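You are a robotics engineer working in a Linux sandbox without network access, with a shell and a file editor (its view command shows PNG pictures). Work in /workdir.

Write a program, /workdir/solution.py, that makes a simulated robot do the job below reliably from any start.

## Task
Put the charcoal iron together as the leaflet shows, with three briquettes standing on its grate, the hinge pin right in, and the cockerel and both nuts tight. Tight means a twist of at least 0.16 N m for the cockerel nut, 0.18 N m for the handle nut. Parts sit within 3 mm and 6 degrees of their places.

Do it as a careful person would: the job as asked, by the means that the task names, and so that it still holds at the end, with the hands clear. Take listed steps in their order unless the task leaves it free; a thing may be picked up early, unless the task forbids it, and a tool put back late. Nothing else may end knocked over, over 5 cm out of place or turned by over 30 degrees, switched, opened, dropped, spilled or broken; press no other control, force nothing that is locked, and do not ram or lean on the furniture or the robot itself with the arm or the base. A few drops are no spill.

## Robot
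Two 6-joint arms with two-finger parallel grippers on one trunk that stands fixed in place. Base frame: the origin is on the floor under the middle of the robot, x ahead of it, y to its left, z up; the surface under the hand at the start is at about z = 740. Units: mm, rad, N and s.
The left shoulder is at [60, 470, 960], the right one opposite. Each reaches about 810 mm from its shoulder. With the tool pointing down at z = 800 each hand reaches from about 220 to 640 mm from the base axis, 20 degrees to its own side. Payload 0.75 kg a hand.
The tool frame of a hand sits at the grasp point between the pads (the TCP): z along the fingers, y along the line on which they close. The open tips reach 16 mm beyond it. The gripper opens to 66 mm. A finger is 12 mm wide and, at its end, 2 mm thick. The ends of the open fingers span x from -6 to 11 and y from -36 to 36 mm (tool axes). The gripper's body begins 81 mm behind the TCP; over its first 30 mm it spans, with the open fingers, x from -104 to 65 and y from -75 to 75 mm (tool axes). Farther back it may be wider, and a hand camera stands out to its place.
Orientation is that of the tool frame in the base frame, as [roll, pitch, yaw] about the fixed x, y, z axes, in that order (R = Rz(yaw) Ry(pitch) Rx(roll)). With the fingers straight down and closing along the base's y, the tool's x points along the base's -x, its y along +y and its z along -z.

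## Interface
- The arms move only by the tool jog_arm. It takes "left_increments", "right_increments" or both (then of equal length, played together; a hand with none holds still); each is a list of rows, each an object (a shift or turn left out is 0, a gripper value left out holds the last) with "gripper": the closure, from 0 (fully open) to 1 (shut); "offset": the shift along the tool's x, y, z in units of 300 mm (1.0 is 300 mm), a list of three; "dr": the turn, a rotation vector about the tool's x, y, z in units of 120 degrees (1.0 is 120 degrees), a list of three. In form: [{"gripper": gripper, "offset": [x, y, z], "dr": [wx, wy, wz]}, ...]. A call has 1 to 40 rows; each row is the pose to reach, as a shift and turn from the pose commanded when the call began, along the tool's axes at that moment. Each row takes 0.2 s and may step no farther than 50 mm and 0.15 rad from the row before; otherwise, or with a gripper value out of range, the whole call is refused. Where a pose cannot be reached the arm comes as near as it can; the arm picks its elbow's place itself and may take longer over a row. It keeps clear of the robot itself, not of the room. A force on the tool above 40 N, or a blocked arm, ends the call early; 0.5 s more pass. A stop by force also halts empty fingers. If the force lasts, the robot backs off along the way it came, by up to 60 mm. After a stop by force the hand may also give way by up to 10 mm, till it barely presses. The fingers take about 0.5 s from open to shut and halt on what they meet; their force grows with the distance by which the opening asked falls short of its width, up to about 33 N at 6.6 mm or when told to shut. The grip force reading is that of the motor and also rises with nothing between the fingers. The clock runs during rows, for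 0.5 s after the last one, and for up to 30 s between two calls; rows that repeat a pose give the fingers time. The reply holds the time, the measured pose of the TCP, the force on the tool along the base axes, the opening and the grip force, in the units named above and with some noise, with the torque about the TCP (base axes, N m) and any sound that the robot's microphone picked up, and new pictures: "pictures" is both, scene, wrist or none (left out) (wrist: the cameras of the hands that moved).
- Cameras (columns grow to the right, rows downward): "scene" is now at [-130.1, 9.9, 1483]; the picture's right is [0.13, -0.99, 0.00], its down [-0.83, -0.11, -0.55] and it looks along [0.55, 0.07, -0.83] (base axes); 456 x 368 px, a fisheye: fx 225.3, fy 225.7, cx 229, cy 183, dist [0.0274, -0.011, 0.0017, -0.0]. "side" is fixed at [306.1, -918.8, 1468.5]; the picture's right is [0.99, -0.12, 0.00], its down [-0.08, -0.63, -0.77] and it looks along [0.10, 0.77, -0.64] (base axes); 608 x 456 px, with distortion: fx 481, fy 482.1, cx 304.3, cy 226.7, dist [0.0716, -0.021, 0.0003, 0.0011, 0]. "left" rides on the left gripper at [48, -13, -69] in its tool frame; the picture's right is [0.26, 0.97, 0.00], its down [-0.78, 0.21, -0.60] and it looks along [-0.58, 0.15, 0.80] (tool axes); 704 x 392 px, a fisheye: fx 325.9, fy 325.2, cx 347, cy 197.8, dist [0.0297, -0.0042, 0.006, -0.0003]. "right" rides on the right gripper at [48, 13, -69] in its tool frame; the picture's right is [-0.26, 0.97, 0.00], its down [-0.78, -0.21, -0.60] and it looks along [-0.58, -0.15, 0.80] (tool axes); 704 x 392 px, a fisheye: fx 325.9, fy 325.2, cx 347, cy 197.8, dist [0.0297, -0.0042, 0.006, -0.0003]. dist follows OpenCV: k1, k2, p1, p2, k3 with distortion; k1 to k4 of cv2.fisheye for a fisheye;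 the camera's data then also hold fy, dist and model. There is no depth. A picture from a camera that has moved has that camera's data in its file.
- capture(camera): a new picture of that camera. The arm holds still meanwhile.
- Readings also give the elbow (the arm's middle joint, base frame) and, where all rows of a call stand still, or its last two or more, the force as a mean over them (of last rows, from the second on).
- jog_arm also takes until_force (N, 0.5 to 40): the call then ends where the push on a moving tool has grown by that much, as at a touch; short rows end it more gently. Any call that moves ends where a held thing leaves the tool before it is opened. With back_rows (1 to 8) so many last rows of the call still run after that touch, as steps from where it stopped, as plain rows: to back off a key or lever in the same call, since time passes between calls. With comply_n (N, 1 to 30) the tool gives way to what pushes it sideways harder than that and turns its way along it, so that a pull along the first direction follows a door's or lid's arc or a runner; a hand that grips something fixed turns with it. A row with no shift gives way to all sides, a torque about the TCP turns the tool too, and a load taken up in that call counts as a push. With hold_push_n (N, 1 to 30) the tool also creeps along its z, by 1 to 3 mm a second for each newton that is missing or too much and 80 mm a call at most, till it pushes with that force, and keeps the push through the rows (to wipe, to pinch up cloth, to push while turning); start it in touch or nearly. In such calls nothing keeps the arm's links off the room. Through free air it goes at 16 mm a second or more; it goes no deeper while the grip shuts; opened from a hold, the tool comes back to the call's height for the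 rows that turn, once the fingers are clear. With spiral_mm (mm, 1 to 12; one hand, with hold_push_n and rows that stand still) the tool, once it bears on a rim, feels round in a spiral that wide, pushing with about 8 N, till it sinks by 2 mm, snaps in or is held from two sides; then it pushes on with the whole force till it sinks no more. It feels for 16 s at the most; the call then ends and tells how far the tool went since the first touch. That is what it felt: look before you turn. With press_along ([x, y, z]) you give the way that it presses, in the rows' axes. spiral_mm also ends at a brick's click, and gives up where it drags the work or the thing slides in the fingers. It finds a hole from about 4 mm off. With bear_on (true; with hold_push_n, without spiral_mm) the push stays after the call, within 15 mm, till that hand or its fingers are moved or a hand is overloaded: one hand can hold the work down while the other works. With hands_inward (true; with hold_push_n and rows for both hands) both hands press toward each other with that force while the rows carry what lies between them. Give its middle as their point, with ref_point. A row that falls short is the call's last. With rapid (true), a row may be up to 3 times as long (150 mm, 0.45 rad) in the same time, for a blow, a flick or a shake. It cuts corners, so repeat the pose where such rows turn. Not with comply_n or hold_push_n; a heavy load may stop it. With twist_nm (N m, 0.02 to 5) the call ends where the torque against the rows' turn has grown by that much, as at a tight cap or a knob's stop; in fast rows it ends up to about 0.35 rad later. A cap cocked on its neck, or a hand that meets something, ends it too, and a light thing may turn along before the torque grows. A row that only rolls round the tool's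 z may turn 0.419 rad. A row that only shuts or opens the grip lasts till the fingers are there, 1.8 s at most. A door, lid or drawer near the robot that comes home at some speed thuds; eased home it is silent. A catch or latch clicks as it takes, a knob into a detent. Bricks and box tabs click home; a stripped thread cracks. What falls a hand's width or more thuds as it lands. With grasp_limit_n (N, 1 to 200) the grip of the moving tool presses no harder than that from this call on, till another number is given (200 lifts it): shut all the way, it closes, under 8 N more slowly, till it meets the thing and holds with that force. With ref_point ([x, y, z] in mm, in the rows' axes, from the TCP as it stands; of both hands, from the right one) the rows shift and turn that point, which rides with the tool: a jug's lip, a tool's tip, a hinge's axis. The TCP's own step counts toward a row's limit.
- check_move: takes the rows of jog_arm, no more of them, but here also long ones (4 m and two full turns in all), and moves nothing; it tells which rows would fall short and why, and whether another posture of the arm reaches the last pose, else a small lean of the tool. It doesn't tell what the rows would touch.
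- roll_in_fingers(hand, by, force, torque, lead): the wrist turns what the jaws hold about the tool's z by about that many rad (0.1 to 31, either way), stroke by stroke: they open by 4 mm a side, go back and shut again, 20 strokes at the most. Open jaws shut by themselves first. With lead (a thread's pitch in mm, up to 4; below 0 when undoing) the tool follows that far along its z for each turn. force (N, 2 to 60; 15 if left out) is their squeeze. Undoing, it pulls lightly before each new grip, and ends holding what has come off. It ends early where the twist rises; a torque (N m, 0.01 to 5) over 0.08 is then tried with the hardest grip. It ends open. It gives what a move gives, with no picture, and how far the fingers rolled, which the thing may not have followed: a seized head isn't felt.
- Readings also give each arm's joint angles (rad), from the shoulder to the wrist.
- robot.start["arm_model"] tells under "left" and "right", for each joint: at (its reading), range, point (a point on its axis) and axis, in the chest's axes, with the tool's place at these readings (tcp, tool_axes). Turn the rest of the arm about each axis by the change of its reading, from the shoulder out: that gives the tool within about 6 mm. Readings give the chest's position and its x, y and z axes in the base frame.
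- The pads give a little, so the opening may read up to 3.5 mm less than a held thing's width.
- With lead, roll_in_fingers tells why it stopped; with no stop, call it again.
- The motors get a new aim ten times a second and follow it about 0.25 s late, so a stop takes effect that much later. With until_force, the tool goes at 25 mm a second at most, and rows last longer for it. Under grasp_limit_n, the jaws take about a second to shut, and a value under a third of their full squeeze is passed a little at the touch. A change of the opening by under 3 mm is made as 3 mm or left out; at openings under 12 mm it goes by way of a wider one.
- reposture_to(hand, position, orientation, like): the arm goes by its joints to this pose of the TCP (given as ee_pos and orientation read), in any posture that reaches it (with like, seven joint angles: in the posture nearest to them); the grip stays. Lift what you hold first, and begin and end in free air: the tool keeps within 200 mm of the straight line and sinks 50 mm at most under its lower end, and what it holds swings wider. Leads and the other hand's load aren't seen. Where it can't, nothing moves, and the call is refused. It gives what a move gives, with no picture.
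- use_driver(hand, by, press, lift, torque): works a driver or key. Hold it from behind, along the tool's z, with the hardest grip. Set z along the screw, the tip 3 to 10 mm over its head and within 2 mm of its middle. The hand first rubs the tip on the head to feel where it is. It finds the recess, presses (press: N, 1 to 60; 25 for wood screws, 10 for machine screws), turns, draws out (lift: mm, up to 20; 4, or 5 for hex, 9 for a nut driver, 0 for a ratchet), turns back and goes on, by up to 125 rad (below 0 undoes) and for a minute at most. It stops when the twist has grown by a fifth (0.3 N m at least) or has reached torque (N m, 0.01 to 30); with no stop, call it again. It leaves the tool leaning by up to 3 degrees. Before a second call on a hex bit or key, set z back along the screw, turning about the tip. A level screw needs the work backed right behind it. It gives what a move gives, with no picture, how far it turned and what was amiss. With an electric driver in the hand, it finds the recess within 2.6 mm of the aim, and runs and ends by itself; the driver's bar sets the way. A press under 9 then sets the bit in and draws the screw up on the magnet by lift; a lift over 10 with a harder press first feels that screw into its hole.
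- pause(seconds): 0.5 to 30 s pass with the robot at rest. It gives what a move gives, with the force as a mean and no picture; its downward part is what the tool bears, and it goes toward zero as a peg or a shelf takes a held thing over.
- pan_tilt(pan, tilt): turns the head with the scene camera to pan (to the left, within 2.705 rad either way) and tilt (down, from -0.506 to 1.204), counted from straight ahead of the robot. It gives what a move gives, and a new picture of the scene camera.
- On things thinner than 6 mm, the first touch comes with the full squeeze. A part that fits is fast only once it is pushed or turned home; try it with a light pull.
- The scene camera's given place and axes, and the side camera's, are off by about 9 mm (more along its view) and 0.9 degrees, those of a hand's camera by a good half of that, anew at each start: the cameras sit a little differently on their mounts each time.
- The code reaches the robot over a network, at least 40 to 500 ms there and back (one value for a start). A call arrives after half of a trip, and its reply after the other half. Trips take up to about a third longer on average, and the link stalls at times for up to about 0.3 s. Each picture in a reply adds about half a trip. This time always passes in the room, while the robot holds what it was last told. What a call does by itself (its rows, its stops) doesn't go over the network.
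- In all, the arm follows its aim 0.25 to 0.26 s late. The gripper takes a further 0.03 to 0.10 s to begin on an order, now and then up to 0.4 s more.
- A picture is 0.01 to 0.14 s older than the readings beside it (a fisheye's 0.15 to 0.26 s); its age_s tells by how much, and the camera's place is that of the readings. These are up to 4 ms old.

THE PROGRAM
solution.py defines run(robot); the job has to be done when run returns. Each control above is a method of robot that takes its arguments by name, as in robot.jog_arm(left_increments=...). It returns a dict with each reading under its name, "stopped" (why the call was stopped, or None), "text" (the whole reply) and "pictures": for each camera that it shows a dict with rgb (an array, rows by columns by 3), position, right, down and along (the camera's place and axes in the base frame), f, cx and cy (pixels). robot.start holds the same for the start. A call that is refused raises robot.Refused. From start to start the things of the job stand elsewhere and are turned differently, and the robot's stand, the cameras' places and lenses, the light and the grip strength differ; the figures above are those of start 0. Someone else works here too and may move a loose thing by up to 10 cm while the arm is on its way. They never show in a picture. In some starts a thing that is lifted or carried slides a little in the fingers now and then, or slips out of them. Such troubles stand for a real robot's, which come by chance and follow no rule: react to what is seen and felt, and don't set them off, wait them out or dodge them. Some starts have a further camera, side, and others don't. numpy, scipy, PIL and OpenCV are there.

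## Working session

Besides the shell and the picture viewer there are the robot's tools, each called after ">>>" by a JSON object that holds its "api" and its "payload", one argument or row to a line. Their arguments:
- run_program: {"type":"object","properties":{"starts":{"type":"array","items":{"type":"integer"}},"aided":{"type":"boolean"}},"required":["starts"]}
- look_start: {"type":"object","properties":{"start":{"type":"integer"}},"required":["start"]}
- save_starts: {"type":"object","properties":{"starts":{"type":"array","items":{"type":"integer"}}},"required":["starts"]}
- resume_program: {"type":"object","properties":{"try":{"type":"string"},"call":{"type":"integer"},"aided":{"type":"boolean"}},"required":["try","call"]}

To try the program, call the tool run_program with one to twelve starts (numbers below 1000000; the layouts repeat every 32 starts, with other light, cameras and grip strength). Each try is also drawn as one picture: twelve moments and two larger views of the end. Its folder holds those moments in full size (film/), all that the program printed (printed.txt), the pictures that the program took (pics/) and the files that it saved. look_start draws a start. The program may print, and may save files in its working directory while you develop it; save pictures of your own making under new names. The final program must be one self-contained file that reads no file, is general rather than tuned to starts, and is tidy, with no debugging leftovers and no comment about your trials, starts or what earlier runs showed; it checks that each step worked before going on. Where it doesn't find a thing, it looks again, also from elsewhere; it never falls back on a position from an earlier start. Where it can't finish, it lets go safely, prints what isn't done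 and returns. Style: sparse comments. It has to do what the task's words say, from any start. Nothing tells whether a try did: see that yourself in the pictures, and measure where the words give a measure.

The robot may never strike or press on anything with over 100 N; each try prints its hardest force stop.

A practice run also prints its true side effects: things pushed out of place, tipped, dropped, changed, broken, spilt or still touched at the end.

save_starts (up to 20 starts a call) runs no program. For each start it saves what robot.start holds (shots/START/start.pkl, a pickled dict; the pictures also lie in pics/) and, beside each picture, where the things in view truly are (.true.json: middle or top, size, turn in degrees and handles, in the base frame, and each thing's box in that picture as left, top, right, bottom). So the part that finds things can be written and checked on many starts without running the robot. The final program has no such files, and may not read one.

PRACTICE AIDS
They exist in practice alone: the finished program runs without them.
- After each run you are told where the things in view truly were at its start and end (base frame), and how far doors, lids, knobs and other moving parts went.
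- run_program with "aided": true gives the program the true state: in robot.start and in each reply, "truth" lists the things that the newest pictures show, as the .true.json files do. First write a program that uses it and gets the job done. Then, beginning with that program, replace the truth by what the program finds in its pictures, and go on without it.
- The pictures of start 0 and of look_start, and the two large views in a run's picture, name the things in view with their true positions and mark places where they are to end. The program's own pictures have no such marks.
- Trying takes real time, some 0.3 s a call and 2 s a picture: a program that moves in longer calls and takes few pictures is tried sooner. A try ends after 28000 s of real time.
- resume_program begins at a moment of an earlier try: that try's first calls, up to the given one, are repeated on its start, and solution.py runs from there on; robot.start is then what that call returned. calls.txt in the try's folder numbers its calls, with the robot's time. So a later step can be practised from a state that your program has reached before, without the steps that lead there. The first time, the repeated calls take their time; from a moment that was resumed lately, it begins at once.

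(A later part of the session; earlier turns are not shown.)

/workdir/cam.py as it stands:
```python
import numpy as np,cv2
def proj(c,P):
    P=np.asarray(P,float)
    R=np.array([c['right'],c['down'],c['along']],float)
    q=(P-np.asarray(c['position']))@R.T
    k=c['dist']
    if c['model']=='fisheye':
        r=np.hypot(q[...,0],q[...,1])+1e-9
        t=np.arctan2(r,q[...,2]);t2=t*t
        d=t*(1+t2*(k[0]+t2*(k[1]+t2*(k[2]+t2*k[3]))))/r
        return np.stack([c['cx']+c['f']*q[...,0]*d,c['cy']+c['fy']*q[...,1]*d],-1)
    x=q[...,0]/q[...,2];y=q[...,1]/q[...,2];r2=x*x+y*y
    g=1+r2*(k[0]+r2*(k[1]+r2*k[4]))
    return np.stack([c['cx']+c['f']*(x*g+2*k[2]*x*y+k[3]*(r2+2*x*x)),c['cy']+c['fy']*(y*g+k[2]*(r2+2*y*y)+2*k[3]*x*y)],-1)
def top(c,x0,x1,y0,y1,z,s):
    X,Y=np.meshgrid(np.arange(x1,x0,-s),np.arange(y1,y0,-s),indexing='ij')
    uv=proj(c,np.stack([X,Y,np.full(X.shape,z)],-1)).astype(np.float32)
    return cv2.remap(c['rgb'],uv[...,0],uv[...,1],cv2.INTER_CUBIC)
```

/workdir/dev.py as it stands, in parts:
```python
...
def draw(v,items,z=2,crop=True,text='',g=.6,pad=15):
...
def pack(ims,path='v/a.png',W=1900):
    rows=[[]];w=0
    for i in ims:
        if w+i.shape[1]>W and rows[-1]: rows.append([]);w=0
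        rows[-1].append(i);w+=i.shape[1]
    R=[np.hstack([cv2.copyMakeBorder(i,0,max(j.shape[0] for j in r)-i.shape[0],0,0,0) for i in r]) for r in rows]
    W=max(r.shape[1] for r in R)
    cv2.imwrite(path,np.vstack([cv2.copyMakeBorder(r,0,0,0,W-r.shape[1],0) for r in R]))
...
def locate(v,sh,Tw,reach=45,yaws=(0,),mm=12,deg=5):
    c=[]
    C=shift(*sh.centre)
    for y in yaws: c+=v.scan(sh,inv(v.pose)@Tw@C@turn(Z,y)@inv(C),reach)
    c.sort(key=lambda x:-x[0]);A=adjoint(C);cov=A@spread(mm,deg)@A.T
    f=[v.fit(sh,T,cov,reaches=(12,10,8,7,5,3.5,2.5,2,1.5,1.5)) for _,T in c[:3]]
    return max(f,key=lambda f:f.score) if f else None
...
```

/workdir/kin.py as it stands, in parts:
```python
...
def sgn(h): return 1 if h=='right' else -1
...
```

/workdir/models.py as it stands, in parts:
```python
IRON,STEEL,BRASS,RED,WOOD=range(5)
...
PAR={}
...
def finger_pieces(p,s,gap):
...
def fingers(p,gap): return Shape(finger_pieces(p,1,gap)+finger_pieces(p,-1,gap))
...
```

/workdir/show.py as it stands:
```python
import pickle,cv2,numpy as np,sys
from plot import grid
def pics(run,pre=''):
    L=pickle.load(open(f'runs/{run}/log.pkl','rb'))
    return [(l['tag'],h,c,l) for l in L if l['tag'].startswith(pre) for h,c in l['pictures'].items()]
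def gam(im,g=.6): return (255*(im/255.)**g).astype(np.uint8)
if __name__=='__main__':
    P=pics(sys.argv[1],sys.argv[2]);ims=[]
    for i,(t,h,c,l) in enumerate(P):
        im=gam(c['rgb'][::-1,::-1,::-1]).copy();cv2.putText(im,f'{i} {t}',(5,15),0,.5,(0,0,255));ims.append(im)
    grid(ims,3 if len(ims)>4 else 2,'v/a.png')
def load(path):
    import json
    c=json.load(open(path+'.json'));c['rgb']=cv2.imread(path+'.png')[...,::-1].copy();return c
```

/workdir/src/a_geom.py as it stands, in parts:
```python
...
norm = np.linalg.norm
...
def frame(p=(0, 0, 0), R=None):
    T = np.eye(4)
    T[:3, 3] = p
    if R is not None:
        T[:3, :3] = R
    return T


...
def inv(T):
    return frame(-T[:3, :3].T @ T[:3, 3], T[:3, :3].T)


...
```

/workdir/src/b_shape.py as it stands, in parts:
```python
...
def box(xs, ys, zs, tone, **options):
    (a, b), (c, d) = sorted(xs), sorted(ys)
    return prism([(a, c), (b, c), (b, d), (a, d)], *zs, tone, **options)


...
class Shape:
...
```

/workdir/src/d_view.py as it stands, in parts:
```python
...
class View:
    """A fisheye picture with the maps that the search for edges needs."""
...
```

View /workdir/v/a.png

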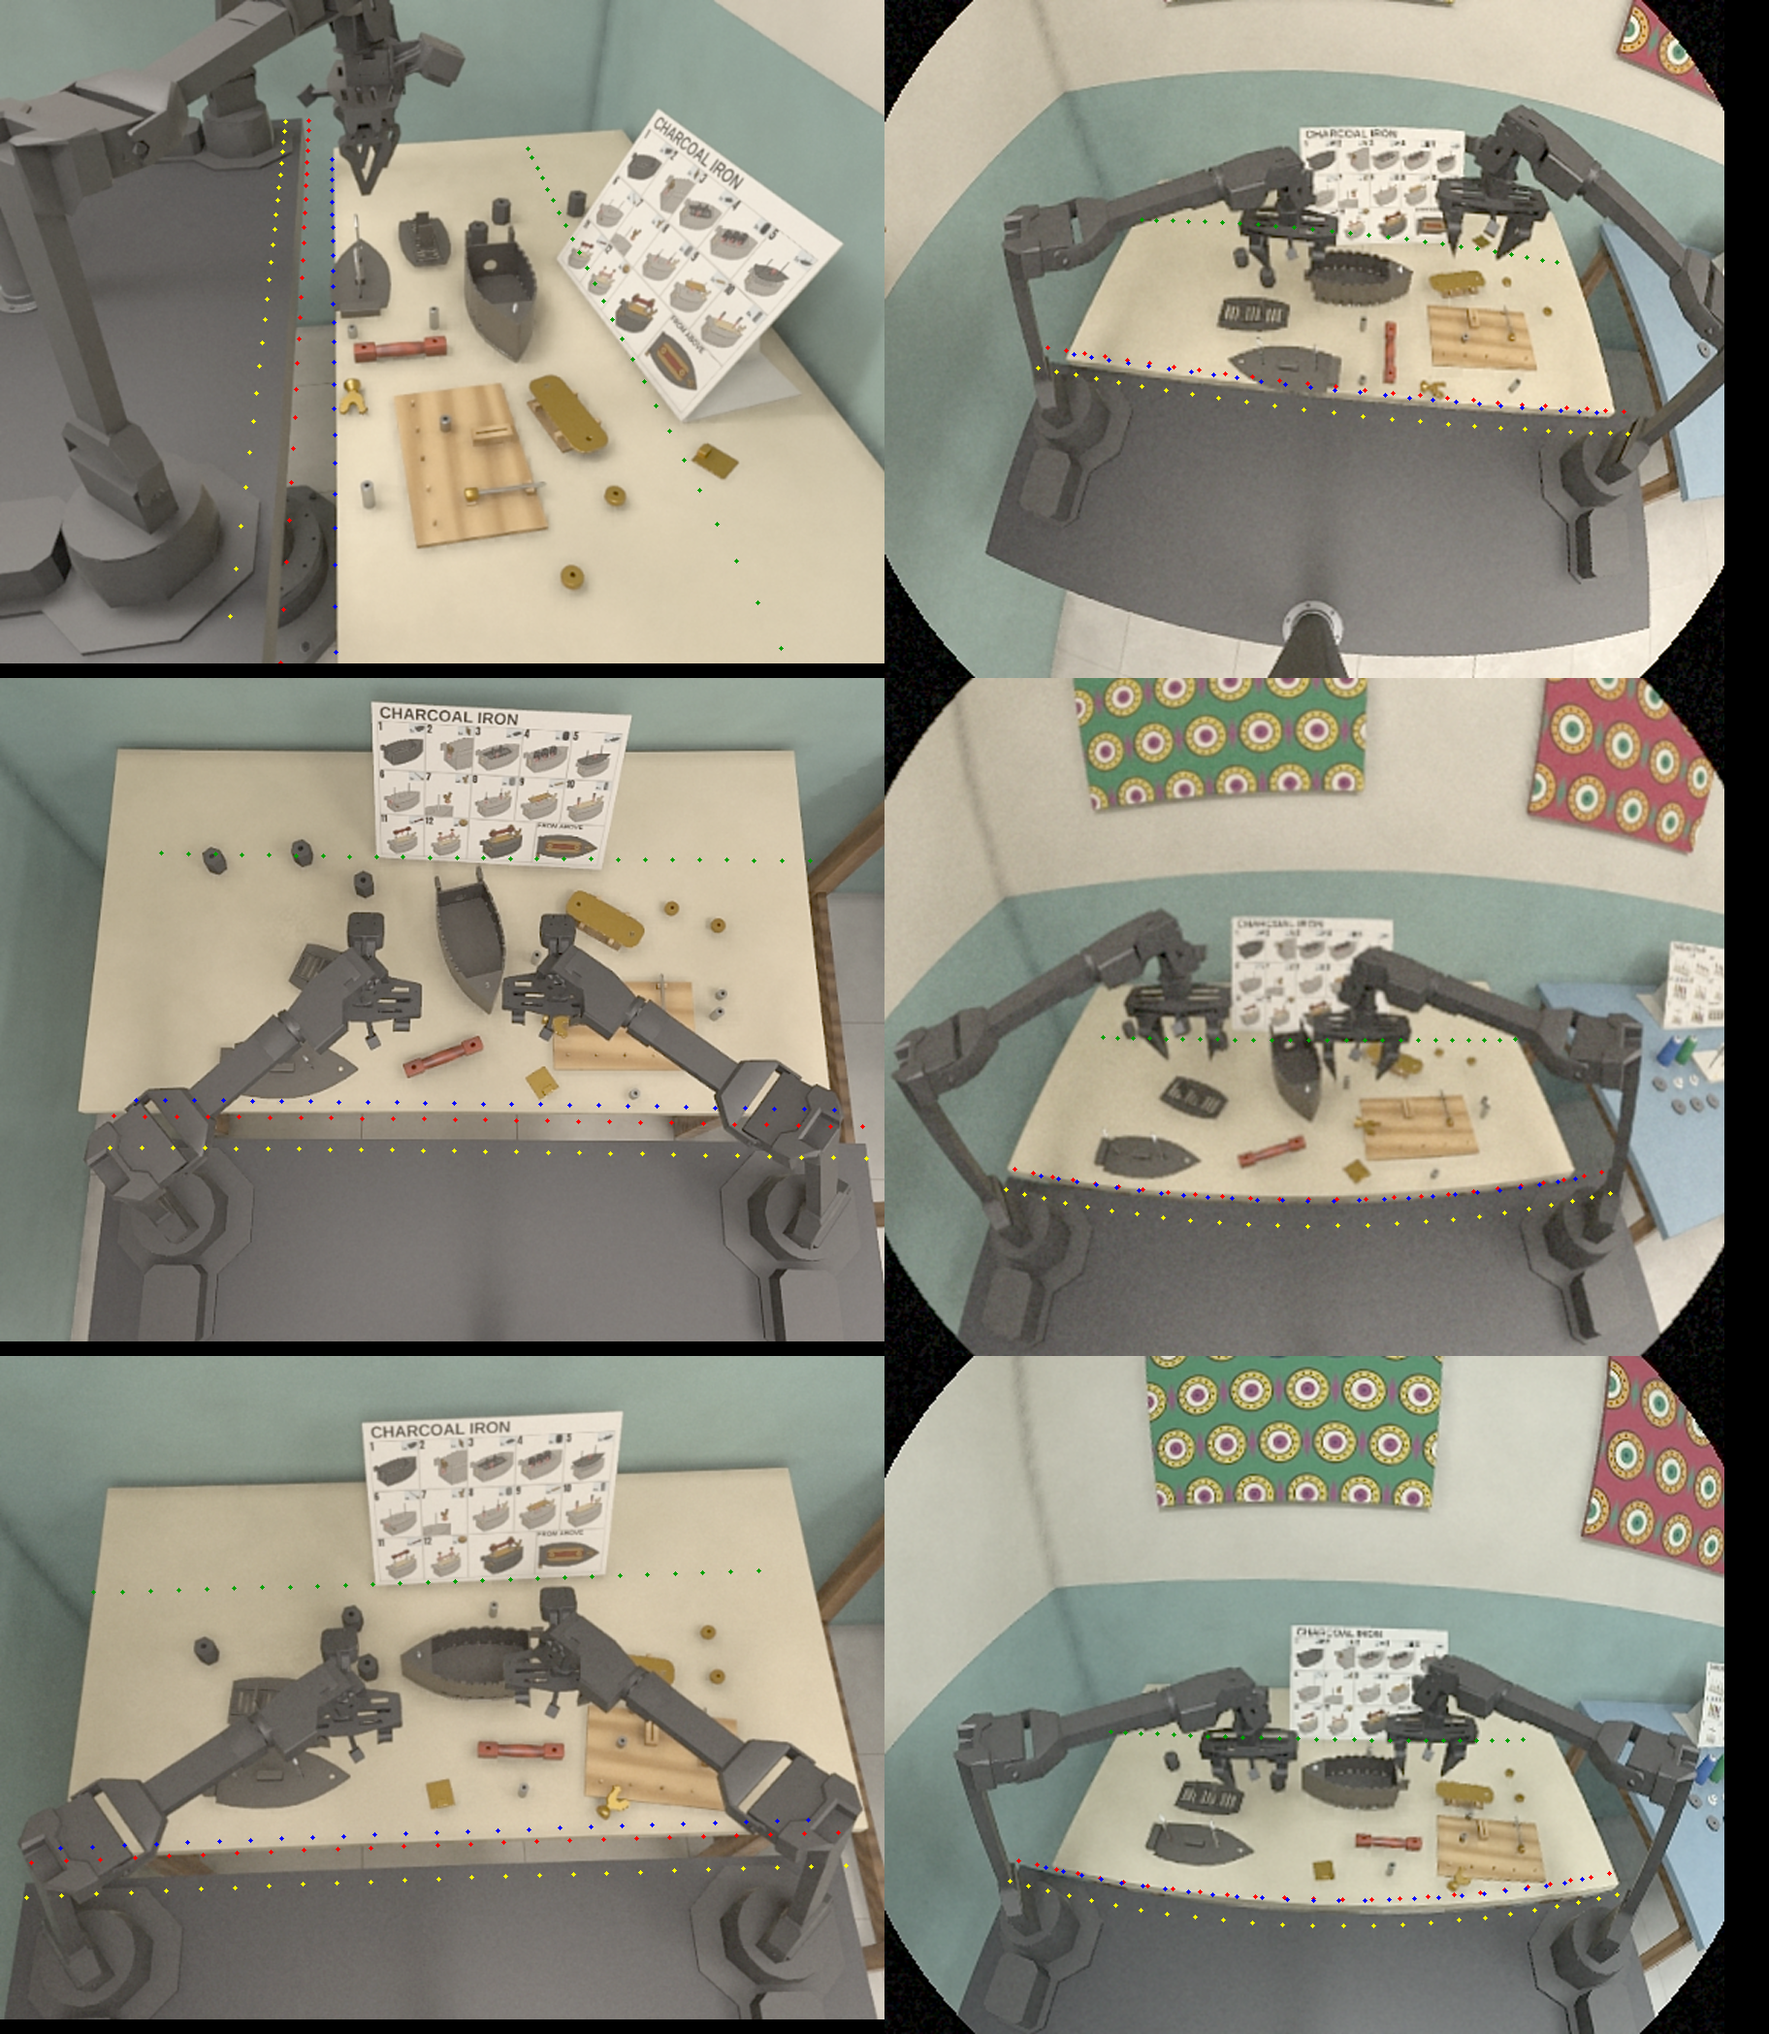

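```bash
cd /workdir && cat > t4.py <<'E'
exec(open('dev.py').read())
import cam,kin
ims=[]
def hand(s):
    return [box((-26,26),(-76,76),(-125,-81),IRON),box((-35,35),(-35,35),(-215,-125),IRON),box((-106,-55),(-24,24),(-150,-92),IRON),box((-60,-26),(-20,20),(-160,-120),IRON),
      box((36,64),(s*13-13,s*13+13),(-92,-64),IRON)]
for t,h,c,l in pics('009_start7')[2:]:
    o='left' if h=='right' else 'right'
    if h not in('left','right'): continue
    v=View(c);E=frame(l[o+'_ee_pos'],Rotation.from_euler('xyz',l[o+'_orientation']).as_matrix());T=inv(v.pose)@E
    f=locate(v,fingers(PAR['finger'],66),E,reach=30)
    if f and f.score>.25: T=f.T
    if T[2,3]<50 or norm(T[:3,3])>450: continue
    try: ims.append(draw(v,[(Shape(hand(kin.sgn(o))+finger_pieces(PAR['finger'],1,66)+finger_pieces(PAR['finger'],-1,66)),T)],z=1.6,g=.5,pad=30,text=f'{t} {f.score if f else 0:.2f}'))
    except Exception as e: print(e)
pack(ims)
E
python3 t4.py
```

```text
(no output)
```

View /workdir/v/a.png

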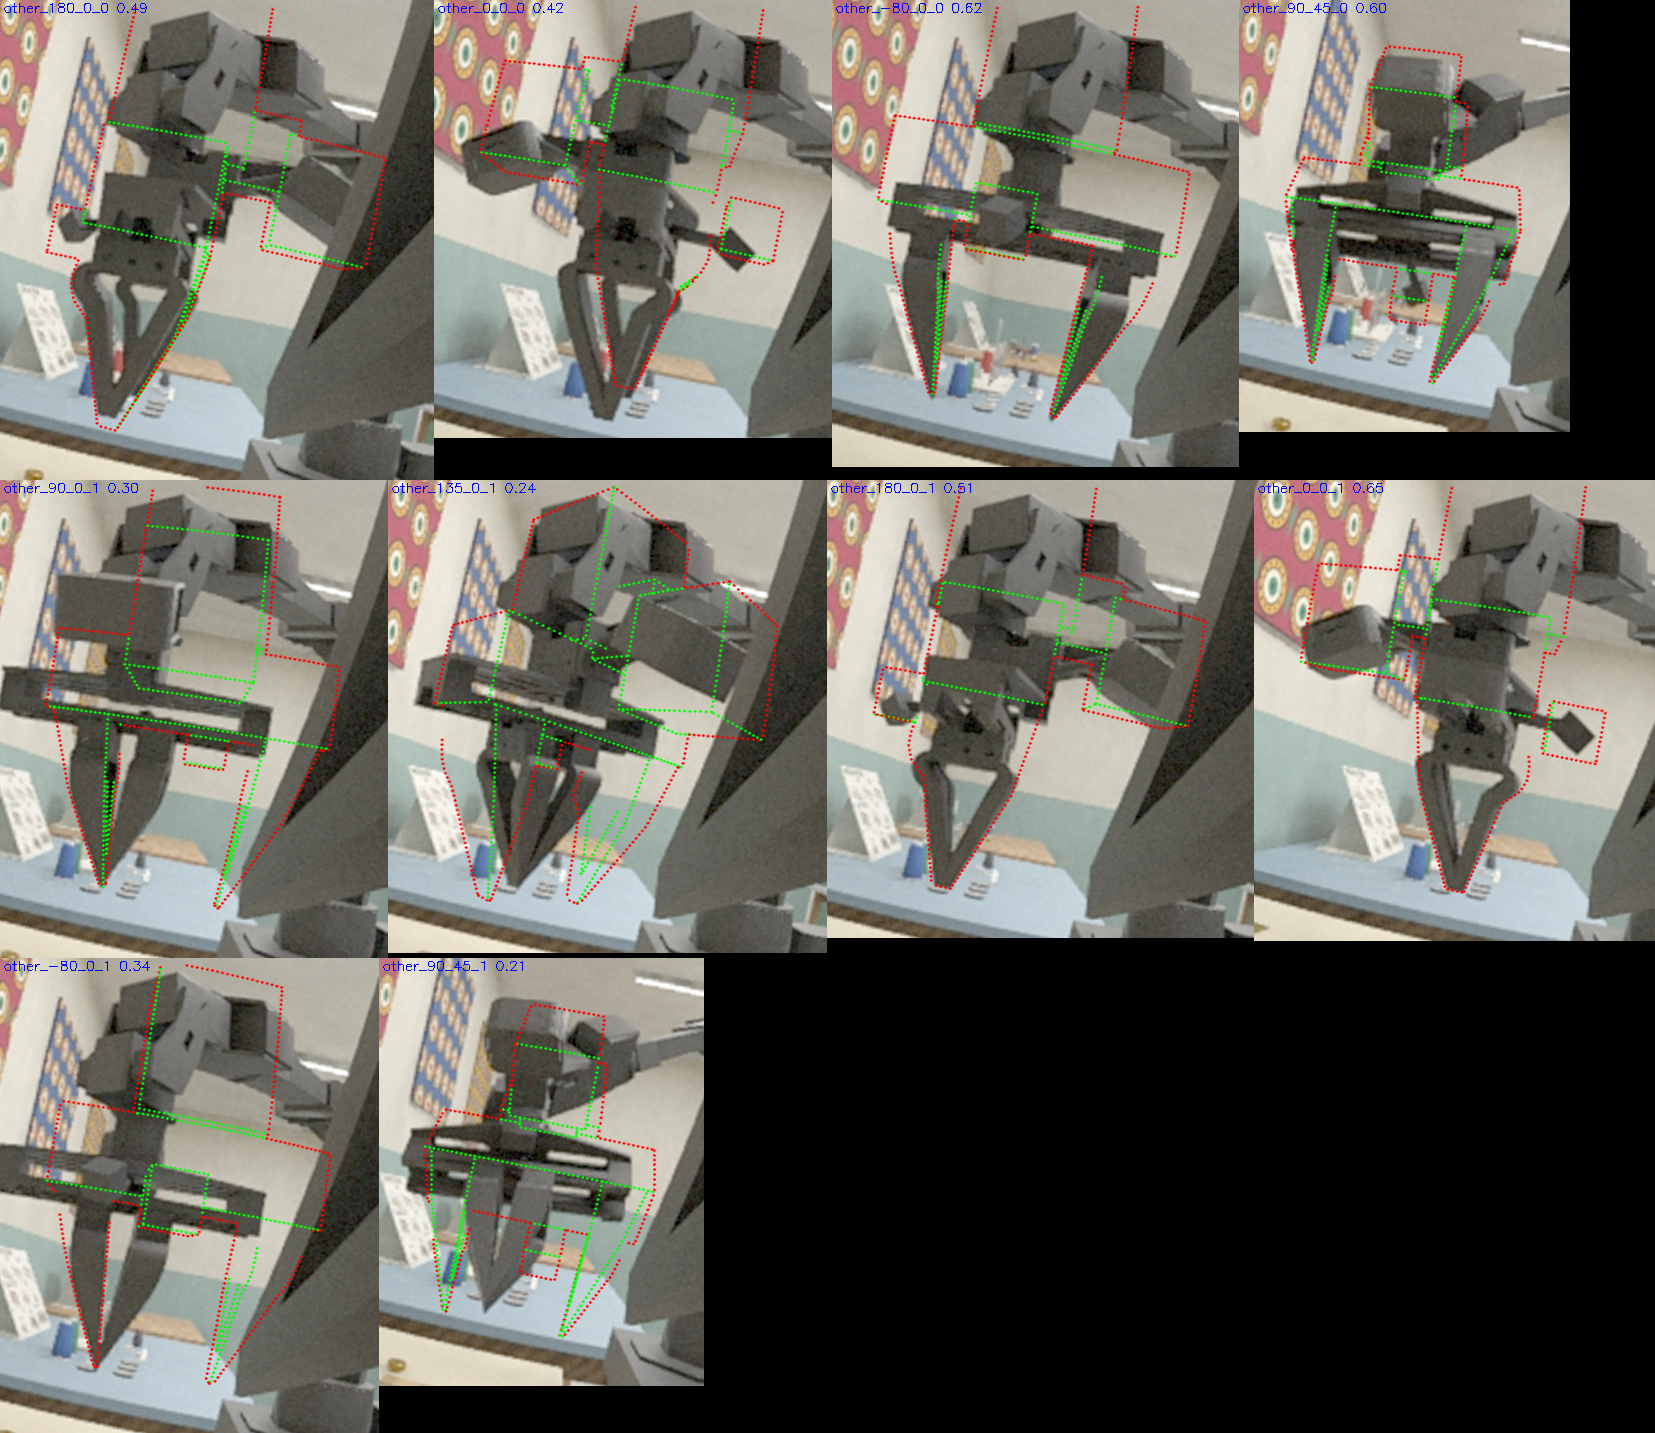

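```bash
cd /workdir && ls && wc -l src/* *.py
```

```text
boxfit.py
cam.py
dev.py
ex0.py
kin.pkl
kin.py
models.py
ob.pkl
par.json
pics
plot.py
runs
shots
show.py
solution.py
src
start0
t1.py
t2.py
t3.py
t4.py
truth0.pkl
v
   77 src/a_geom.py
  111 src/b_shape.py
  166 src/d_view.py
   25 boxfit.py
   18 cam.py
  103 dev.py
   68 ex0.py
   33 kin.py
   96 models.py
   25 plot.py
   14 show.py
  145 solution.py
   47 t1.py
   26 t2.py
   50 t3.py
   16 t4.py
 1020 total
```

```bash
cd /workdir && cat src/a_geom.py src/b_shape.py src/d_view.py
```

```text
import itertools
from types import SimpleNamespace

import cv2
import numpy as np
from scipy.interpolate import CubicSpline
from scipy.spatial import ConvexHull
from scipy.spatial.transform import Rotation

DEG = np.pi / 180
X, Y, Z = np.eye(3)
norm = np.linalg.norm


def unit(v):
    return v / (norm(v, axis=-1, keepdims=True) + 1e-12)


def frame(p=(0, 0, 0), R=None):
    T = np.eye(4)
    T[:3, 3] = p
    if R is not None:
        T[:3, :3] = R
    return T


def shift(x=0.0, y=0.0, z=0.0):
    return frame((x, y, z))


def turn(axis, degrees):
    return twist(np.r_[0, 0, 0, np.asarray(axis) * degrees * DEG])


def twist(v):
    return frame(v[:3], Rotation.from_rotvec(v[3:]).as_matrix())


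def untwist(T):
    return np.r_[T[:3, 3], Rotation.from_matrix(T[:3, :3]).as_rotvec()]


def inv(T):
    return frame(-T[:3, :3].T @ T[:3, 3], T[:3, :3].T)


def carry(T, P):
    return np.asarray(P) @ T[:3, :3].T + T[:3, 3]


def skew(v):
    return np.array([[0, -v[2], v[1]], [v[2], 0, -v[0]], [-v[1], v[0], 0]])


def adjoint(T):
    R = T[:3, :3]
    return np.block([[R, skew(T[:3, 3]) @ R], [np.zeros((3, 3)), R]])


def heading(v):
    return np.arctan2(v[1], v[0]) / DEG


def wrap(degrees):
    return (degrees + 180) % 360 - 180


def angle(a, b):
    return np.arccos(np.clip(unit(a) @ unit(b), -1, 1)) / DEG


def blend(A, B, t):
    return A @ twist(untwist(inv(A) @ B) * t)


def spread(mm, degrees):
    return np.diag(np.r_[np.broadcast_to(mm, 3), np.broadcast_to(degrees, 3) * DEG] ** 2)


class Piece:
    """A stack of outlines (counter-clockwise about the stacking direction) joined by facets."""

    def __init__(self, rings, tone, solid=True, drawn=True):
        r = np.array(rings, float)
        nxt = np.roll(r, -1, 1)
        side = unit(np.cross(nxt[1:] - r[:-1], r[1:] - nxt[:-1]))
        cap = unit(np.cross(r - r[:, :1], nxt - r[:, :1]).sum(1))
        faces = np.concatenate([np.broadcast_to(-cap[0], side[:1].shape), side,
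                                np.broadcast_to(cap[-1], side[:1].shape)])
        around = np.stack([r, nxt, faces[:-1], faces[1:]], 2).reshape(-1, 4, 3)
        along = np.stack([r[:-1], r[1:], np.roll(side, 1, 1), side], 2).reshape(-1, 4, 3)
        self.edges = np.concatenate([around, along])
        if callable(drawn):
            self.edges = self.edges[drawn(self.edges[:, :2].mean(1))]
        elif not drawn:
            self.edges = self.edges[:0]
        self.sharp = (self.edges[:, 2] * self.edges[:, 3]).sum(1) < 0.78
        self.points = r.reshape(-1, 3) if solid else None
        self.tone = tone

    def moved(self, T):
        self.edges = np.concatenate([carry(T, self.edges[:, :2]), self.edges[:, 2:] @ T[:3, :3].T], 1)
        if self.points is not None:
            self.points = carry(T, self.points)
        return self


def prism(outline, z0, z1, tone, **options):
    return Piece([[(x, y, z) for x, y in outline] for z in (z0, z1)], tone, **options)


def box(xs, ys, zs, tone, **options):
    (a, b), (c, d) = sorted(xs), sorted(ys)
    return prism([(a, c), (b, c), (b, d), (a, d)], *zs, tone, **options)


def circle(radius, n=20, x=0.0, y=0.0):
    a = np.arange(n) * 2 * np.pi / n
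    return np.c_[x + radius * np.cos(a), y + radius * np.sin(a)]


def lathe(profile, tone, n=20, x=0.0, y=0.0, **options):
    return Piece([np.c_[circle(r, n, x, y), np.full(n, z)] for r, z in profile], tone, **options)


def mark(outline, z, tone, closed=True):
    """A line on a face that looks along +z, such as a hole's rim."""
    piece = prism(outline, z - 1, z, tone, solid=False)
    n = len(outline)
    piece.edges = piece.edges[n:2 * n - (not closed)]
    piece.edges[:, 2] = Z
    piece.sharp = np.ones(len(piece.edges), bool)
    return piece


class Shape:
    def __init__(self, pieces):
        self.edges = np.concatenate([p.edges for p in pieces])
        self.sharp = np.concatenate([p.sharp for p in pieces])
        self.tone = np.concatenate([np.full(len(p.edges), p.tone) for p in pieces])
        hulls = [ConvexHull(p.points) for p in pieces if p.points is not None]
        planes = [np.unique(h.equations.round(5), axis=0) for h in hulls]
        self.planes = np.concatenate(planes).astype(np.float32)
        self.first = np.cumsum([0] + [len(p) for p in planes[:-1]])
        self.corners = np.concatenate([h.points[h.vertices] for h in hulls])
        self.centre = (self.corners.min(0) + self.corners.max(0)) / 2
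        self.radius = norm(self.corners - self.centre, axis=1).max()

    def depth(self, P):
        """Roughly the distance of points from the shape, negative inside."""
        d = np.float32(P) @ self.planes[:, :3].T + self.planes[:, 3]
        return np.maximum.reduceat(d, self.first, axis=1).min(1)

    def hides(self, eye, P, grow=-0.25, reach=1.0):
        """Whether the shape lies between the eye and each point."""
        ray = P - eye
        t = np.clip(ray @ (self.centre - eye) / (ray * ray).sum(1), 0, reach)
        near = norm(eye + ray * t[:, None] - self.centre, axis=1) < self.radius + max(grow, 0)
        out = np.zeros(len(P), bool)
        if near.any():
            rate = np.float32(ray[near]) @ self.planes[:, :3].T
            rate[rate == 0] = 1e-9
            t = np.float32(grow - self.planes[:, :3] @ eye - self.planes[:, 3]) / rate
            enter = np.maximum.reduceat(np.where(rate < 0, t, 0), self.first, axis=1)
            leave = np.minimum.reduceat(np.where(rate > 0, t, reach), self.first, axis=1)
            out[near] = (np.maximum(enter, 0) < np.minimum(leave, reach)).any(1)
        return out

    def seen_edges(self, eye, pitch):
        """Points on the edges that show from the eye, about pitch (rad) apart."""
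        a, b, n1, n2 = self.edges.transpose(1, 0, 2)
        sight = eye - (a + b) / 2
        f1, f2 = (n1 * sight).sum(1) > 0, (n2 * sight).sum(1) > 0
        use = np.flatnonzero((f1 != f2) | (self.sharp & f1))
        seen = norm(np.cross(b - a, unit(sight)), axis=1) / norm(sight, axis=1)
        ends = np.cumsum(seen[use]) / pitch
        at = np.arange(0.5, ends[-1], 1.0) if len(use) else np.zeros(0)
        k = np.searchsorted(ends, at)
        e = use[k]
        t = 1 - (ends[k] - at) * pitch / seen[e]
        P = a[e] + (b - a)[e] * t[:, None]
        out = unit(np.cross((b - a)[e], P - eye))
        out *= np.where((out * (n1 + n2)[e]).sum(1) < 0, -1, 1)[:, None]
        keep = ~self.hides(eye, P)
        beyond = P + out * norm(P - eye, axis=1)[:, None] * 0.005
        rim = (f1 != f2)[e] & ~self.hides(eye, beyond, 0, 9)
        return SimpleNamespace(P=P[keep], out=out[keep], rim=rim[keep], tone=self.tone[e][keep],
                               edge=e[keep], t=t[keep])


def soft(x):
    return 1 / (1 + np.exp(-np.clip(x, -30, 30)))


def pick(image, uv):
    flat = np.float32(uv).reshape(-1, 2)
    n = len(flat)
    flat = np.concatenate([flat, np.zeros((-n % 1024 + 1024, 2), np.float32)]).reshape(-1, 1024, 2)
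    out = cv2.remap(image, flat, None, cv2.INTER_LINEAR, borderMode=cv2.BORDER_REPLICATE)
    return out.reshape(-1, *image.shape[2:])[:n].reshape(uv.shape[:-1] + image.shape[2:])


class View:
    """A fisheye picture with the maps that the search for edges needs."""

    def __init__(self, picture, tint=None):
        self.f = np.array([picture["f"], picture["fy"]])
        self.c = np.array([picture["cx"], picture["cy"]])
        self.k = np.array(picture["dist"])
        axes = np.array([picture["right"], picture["down"], picture["along"]]).T
        self.pose = frame(picture["position"], Rotation.from_matrix(axes).as_matrix())
        self.rgb = picture["rgb"]
        self.size = np.array(self.rgb.shape[1::-1])
        rows, columns = np.indices(self.rgb.shape[:2])
        self.pixels = np.dstack([columns, rows]).astype(float)
        self.free = np.float32(norm((self.pixels - self.c) / self.f, axis=2) < 1.04)

        rgb = cv2.GaussianBlur(np.float32(self.rgb), (0, 0), 0.8) + 4
        light = rgb.mean(2)
        u, v = np.log(rgb[..., 0] / rgb[..., 1]), np.log(rgb[..., 1] / rgb[..., 2])
        if tint is None:
            table = (light > 110) & (u > -0.03) & (u < 0.2) & (v > 0.13) & (v < 0.36)
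            tint = (np.median(u[table]), np.median(v[table])) if table.sum() > 500 else (0.1, 0.22)
        self.tint = tint
        u, v = u - tint[0], v - tint[1]
        table = (light > 90) & (abs(u) < 0.05) & (abs(v) < 0.07)
        light = light / (np.median(light[table]) if table.sum() > 500 else 180)
        grey = soft((0.17 - v) / 0.04) * soft((0.2 - u) / 0.04) * soft((u + 0.2) / 0.03)
        lit = soft((light - 0.16) / 0.03)
        self.light = light
        self.like = np.dstack([
            soft((0.52 - light) / 0.05) * grey,
            soft((-0.05 - v) / 0.018) * soft((light - 0.3) / 0.05) * soft((u + 0.2) / 0.03),
            soft((v - u - 0.2) / 0.05) * lit,
            soft((u - 0.38 - 0.3 * np.maximum(v - 0.3, 0)) / 0.05) * lit,
            soft((u - 0.11) / 0.025) * soft((0.2 - v + u) / 0.05) * soft((v - u + 0.16) / 0.04)
            * soft((light - 0.33) / 0.05)]).astype(np.float32)
        tone = cv2.GaussianBlur(np.float32(self.rgb), (0, 0), 0.9)
        self.slope = [cv2.Sobel(tone, cv2.CV_32F, *d, ksize=1) / 2 for d in ((1, 0), (0, 1))]

    def project(self, P):
        r = np.hypot(P[..., 0], P[..., 1]) + 1e-9
        a = np.minimum(np.arctan2(r, P[..., 2]), 1.7)
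        s, k = a * a, self.k
        bent = a * (1 + s * (k[0] + s * (k[1] + s * (k[2] + s * k[3]))))
        return self.c + self.f * P[..., :2] * (bent / r)[..., None]

    def rays(self, uv):
        m = (np.asarray(uv, float) - self.c) / self.f
        bent = norm(m, axis=-1) + 1e-9
        a, k = bent, self.k
        for _ in range(6):
            s = a * a
            a = bent / (1 + s * (k[0] + s * (k[1] + s * (k[2] + s * k[3]))))
        return np.concatenate([m * (np.sin(a) / bent)[..., None], np.cos(a)[..., None]], -1)

    def shows(self, uv, border=4):
        inside = ((uv > border) & (uv < self.size - 1 - border)).all(-1)
        return inside & (pick(self.free, uv) > 0.9)

    def edges_of(self, shape, T, others=(), pitch=4.0):
        """The visible edge points of a shape at T; T and the other things are in the camera's frame."""
        e = shape.seen_edges(inv(T)[:3, 3], pitch / self.f[0])
        Q = carry(T, e.P)
        keep = self.shows(self.project(Q))
        for other, where in others:
            back = inv(where)
            keep[keep] = ~other.hides(back[:3, 3], carry(back, Q[keep]), 0.3, 0.985)
        return SimpleNamespace(**{k: v[keep] for k, v in vars(e).items()})

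    def lay(self, e, T):
        """Pixels and outward normals of edge points, and how a shift of a point moves it along that normal."""
        Q = carry(T, e.P)
        uv = self.project(Q)
        J = np.stack([self.project(Q + 0.01 * a) - uv for a in (X, Y, Z)], -1) / 0.01 @ T[:3, :3]
        run = np.einsum("nij,nj->ni", J, np.cross(e.out, unit(Q) @ T[:3, :3]))
        n = unit(run[:, ::-1] * [1, -1])
        n *= np.sign(np.einsum("ni,nij,nj->n", n, J, e.out))[:, None]
        return uv, n, np.einsum("ni,nij->nj", n, J)

    def nearest_edges(self, e, uv, n, reach):
        """For each point, how far along its normal the likeliest edge lies, and how clear that edge is."""
        steps = np.arange(-np.ceil(reach) - 1, np.ceil(reach) + 1.1, 0.5)
        line = uv[:, None] + n[:, None] * steps[:, None]
        band = line[:, :, None] + (n[:, ::-1] * [1, -1])[:, None, None] * np.array([-1.5, 0, 1.5])[:, None]
        gx, gy = (pick(s, band).mean(2) for s in self.slope)
        nx, ny = n[:, 0, None, None], n[:, 1, None, None]
        across = gx * nx + gy * ny
        g, askew = norm(across, axis=2), norm(gx * ny - gy * nx, axis=2)
        like = [np.take_along_axis(pick(self.like, line + n[:, None] * d), e.tone[:, None, None], 2)[..., 0]
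                for d in (-2.5, 2.5)]
        inner = 0.08 + 0.92 * np.minimum(*like)
        outer = (0.1 + 0.9 * like[0]) * (1 - 0.6 * like[1])
        outer = np.where((e.tone == STEEL)[:, None], np.maximum(outer, 0.45), outer)
        clear = np.where(e.rim[:, None], outer, np.maximum(0.6 * inner, 0.25 * (e.tone == STEEL)[:, None]))
        clear = clear * g * g / (g * g + 8 + 50 * pick(self.light, line) + 3 * askew * askew) * (pick(self.free, line) > 0.9)
        clear[:, 1:-1] *= (g[:, 1:-1] >= g[:, :-2]) & (g[:, 1:-1] > g[:, 2:])
        best = 1 + np.argmax((clear * (g + 1) ** 0.3 * np.exp(-(steps / reach) ** 2))[:, 1:-1], axis=1)
        i = np.arange(len(uv))
        a, b, c = g[i, best - 1], g[i, best], g[i, best + 1]
        return steps[best] + 0.25 * np.clip((a - c) / (a - 2 * b + c - 1e-6), -1, 1), clear[i, best]

    def fit(self, shape, T, cov, others=(), prior=None, reaches=(7, 5, 3.5, 2.5, 2, 1.5), pitch=4.0):
        """Slides a shape from T onto the picture's edges; cov is the doubt of the prior, in the shape's frame."""
        prior = T if prior is None else prior
        stiff = np.linalg.inv(cov)
        out = SimpleNamespace(T=T, info=np.zeros((6, 6)), score=0.0, count=0, doubt=0.0)
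        for step, reach in enumerate(reaches):
            if step % 2 == 0:
                e = self.edges_of(shape, T, others, pitch)
                if len(e.P) < 6:
                    return out
            uv, n, G = self.lay(e, T)
            d, clear = self.nearest_edges(e, uv, n, reach)
            J = np.c_[G, np.cross(e.P, G)]
            off, x = untwist(inv(prior) @ T), np.zeros(6)
            for _ in range(4):
                r = d - J @ x
                w = clear / (1 + (r / (0.45 * reach)) ** 2) ** 2 / (0.5 + 0.35 * reach) ** 2
                info = J.T @ (J * w[:, None])
                x = np.linalg.solve(info + stiff, J.T @ (w * d) - stiff @ off)
            T = T @ twist(x)
        off = untwist(inv(prior) @ T)
        hit = np.minimum(clear * 1.6, 1) * np.exp(-0.5 * (r / 0.9) ** 2)
        share = np.where(e.rim, 1, 0.3)
        return SimpleNamespace(T=T, info=info, score=hit @ share / share.sum(), count=share.sum() * pitch,
                               doubt=off @ stiff @ off, e=e, r=r, w=w, G=G, hit=hit)

    def scan(self, shape, T, reach, others=(), keep=3):
        """The best places of a shape's outline within reach (pixels) of T, as (score, pose)."""
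        size = shape.radius * self.f[0] / norm(carry(T, shape.centre))
        e = self.edges_of(shape, T, others, np.clip(size / 14, 2.5, 9))
        if e.rim.sum() < 8:
            return []
        uv, n, _ = self.lay(e, T)
        gap = np.clip(size / 14, 2, 5)
        steps = np.arange(-(reach // gap), reach // gap + 1) * gap
        moves = np.stack(np.meshgrid(steps, steps), -1)
        score = np.zeros(moves.shape[:2])
        for tone in np.unique(e.tone[e.rim]):
            i = e.rim & (e.tone == tone)
            at = moves[:, :, None] + uv[i]
            like = np.ascontiguousarray(self.like[..., tone])
            within, beyond = (pick(like, at + n[i] * d * gap) for d in (-1, 1))
            score += np.where(self.shows(at, 0), within * (1 - 0.75 * beyond), 0.3).sum(2)
        score /= e.rim.sum()
        peaks = np.argwhere(score >= cv2.dilate(score, np.ones((5, 5))))
        peaks = sorted(peaks, key=lambda p: -score[tuple(p)])[:keep]
        middle = uv.mean(0)
        found = []
        for p in peaks:
            a, b = self.rays(middle), self.rays(middle + moves[tuple(p)])
            found.append((score[tuple(p)], turn(unit(np.cross(a, b)), angle(a, b)) @ T))
        return found
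```

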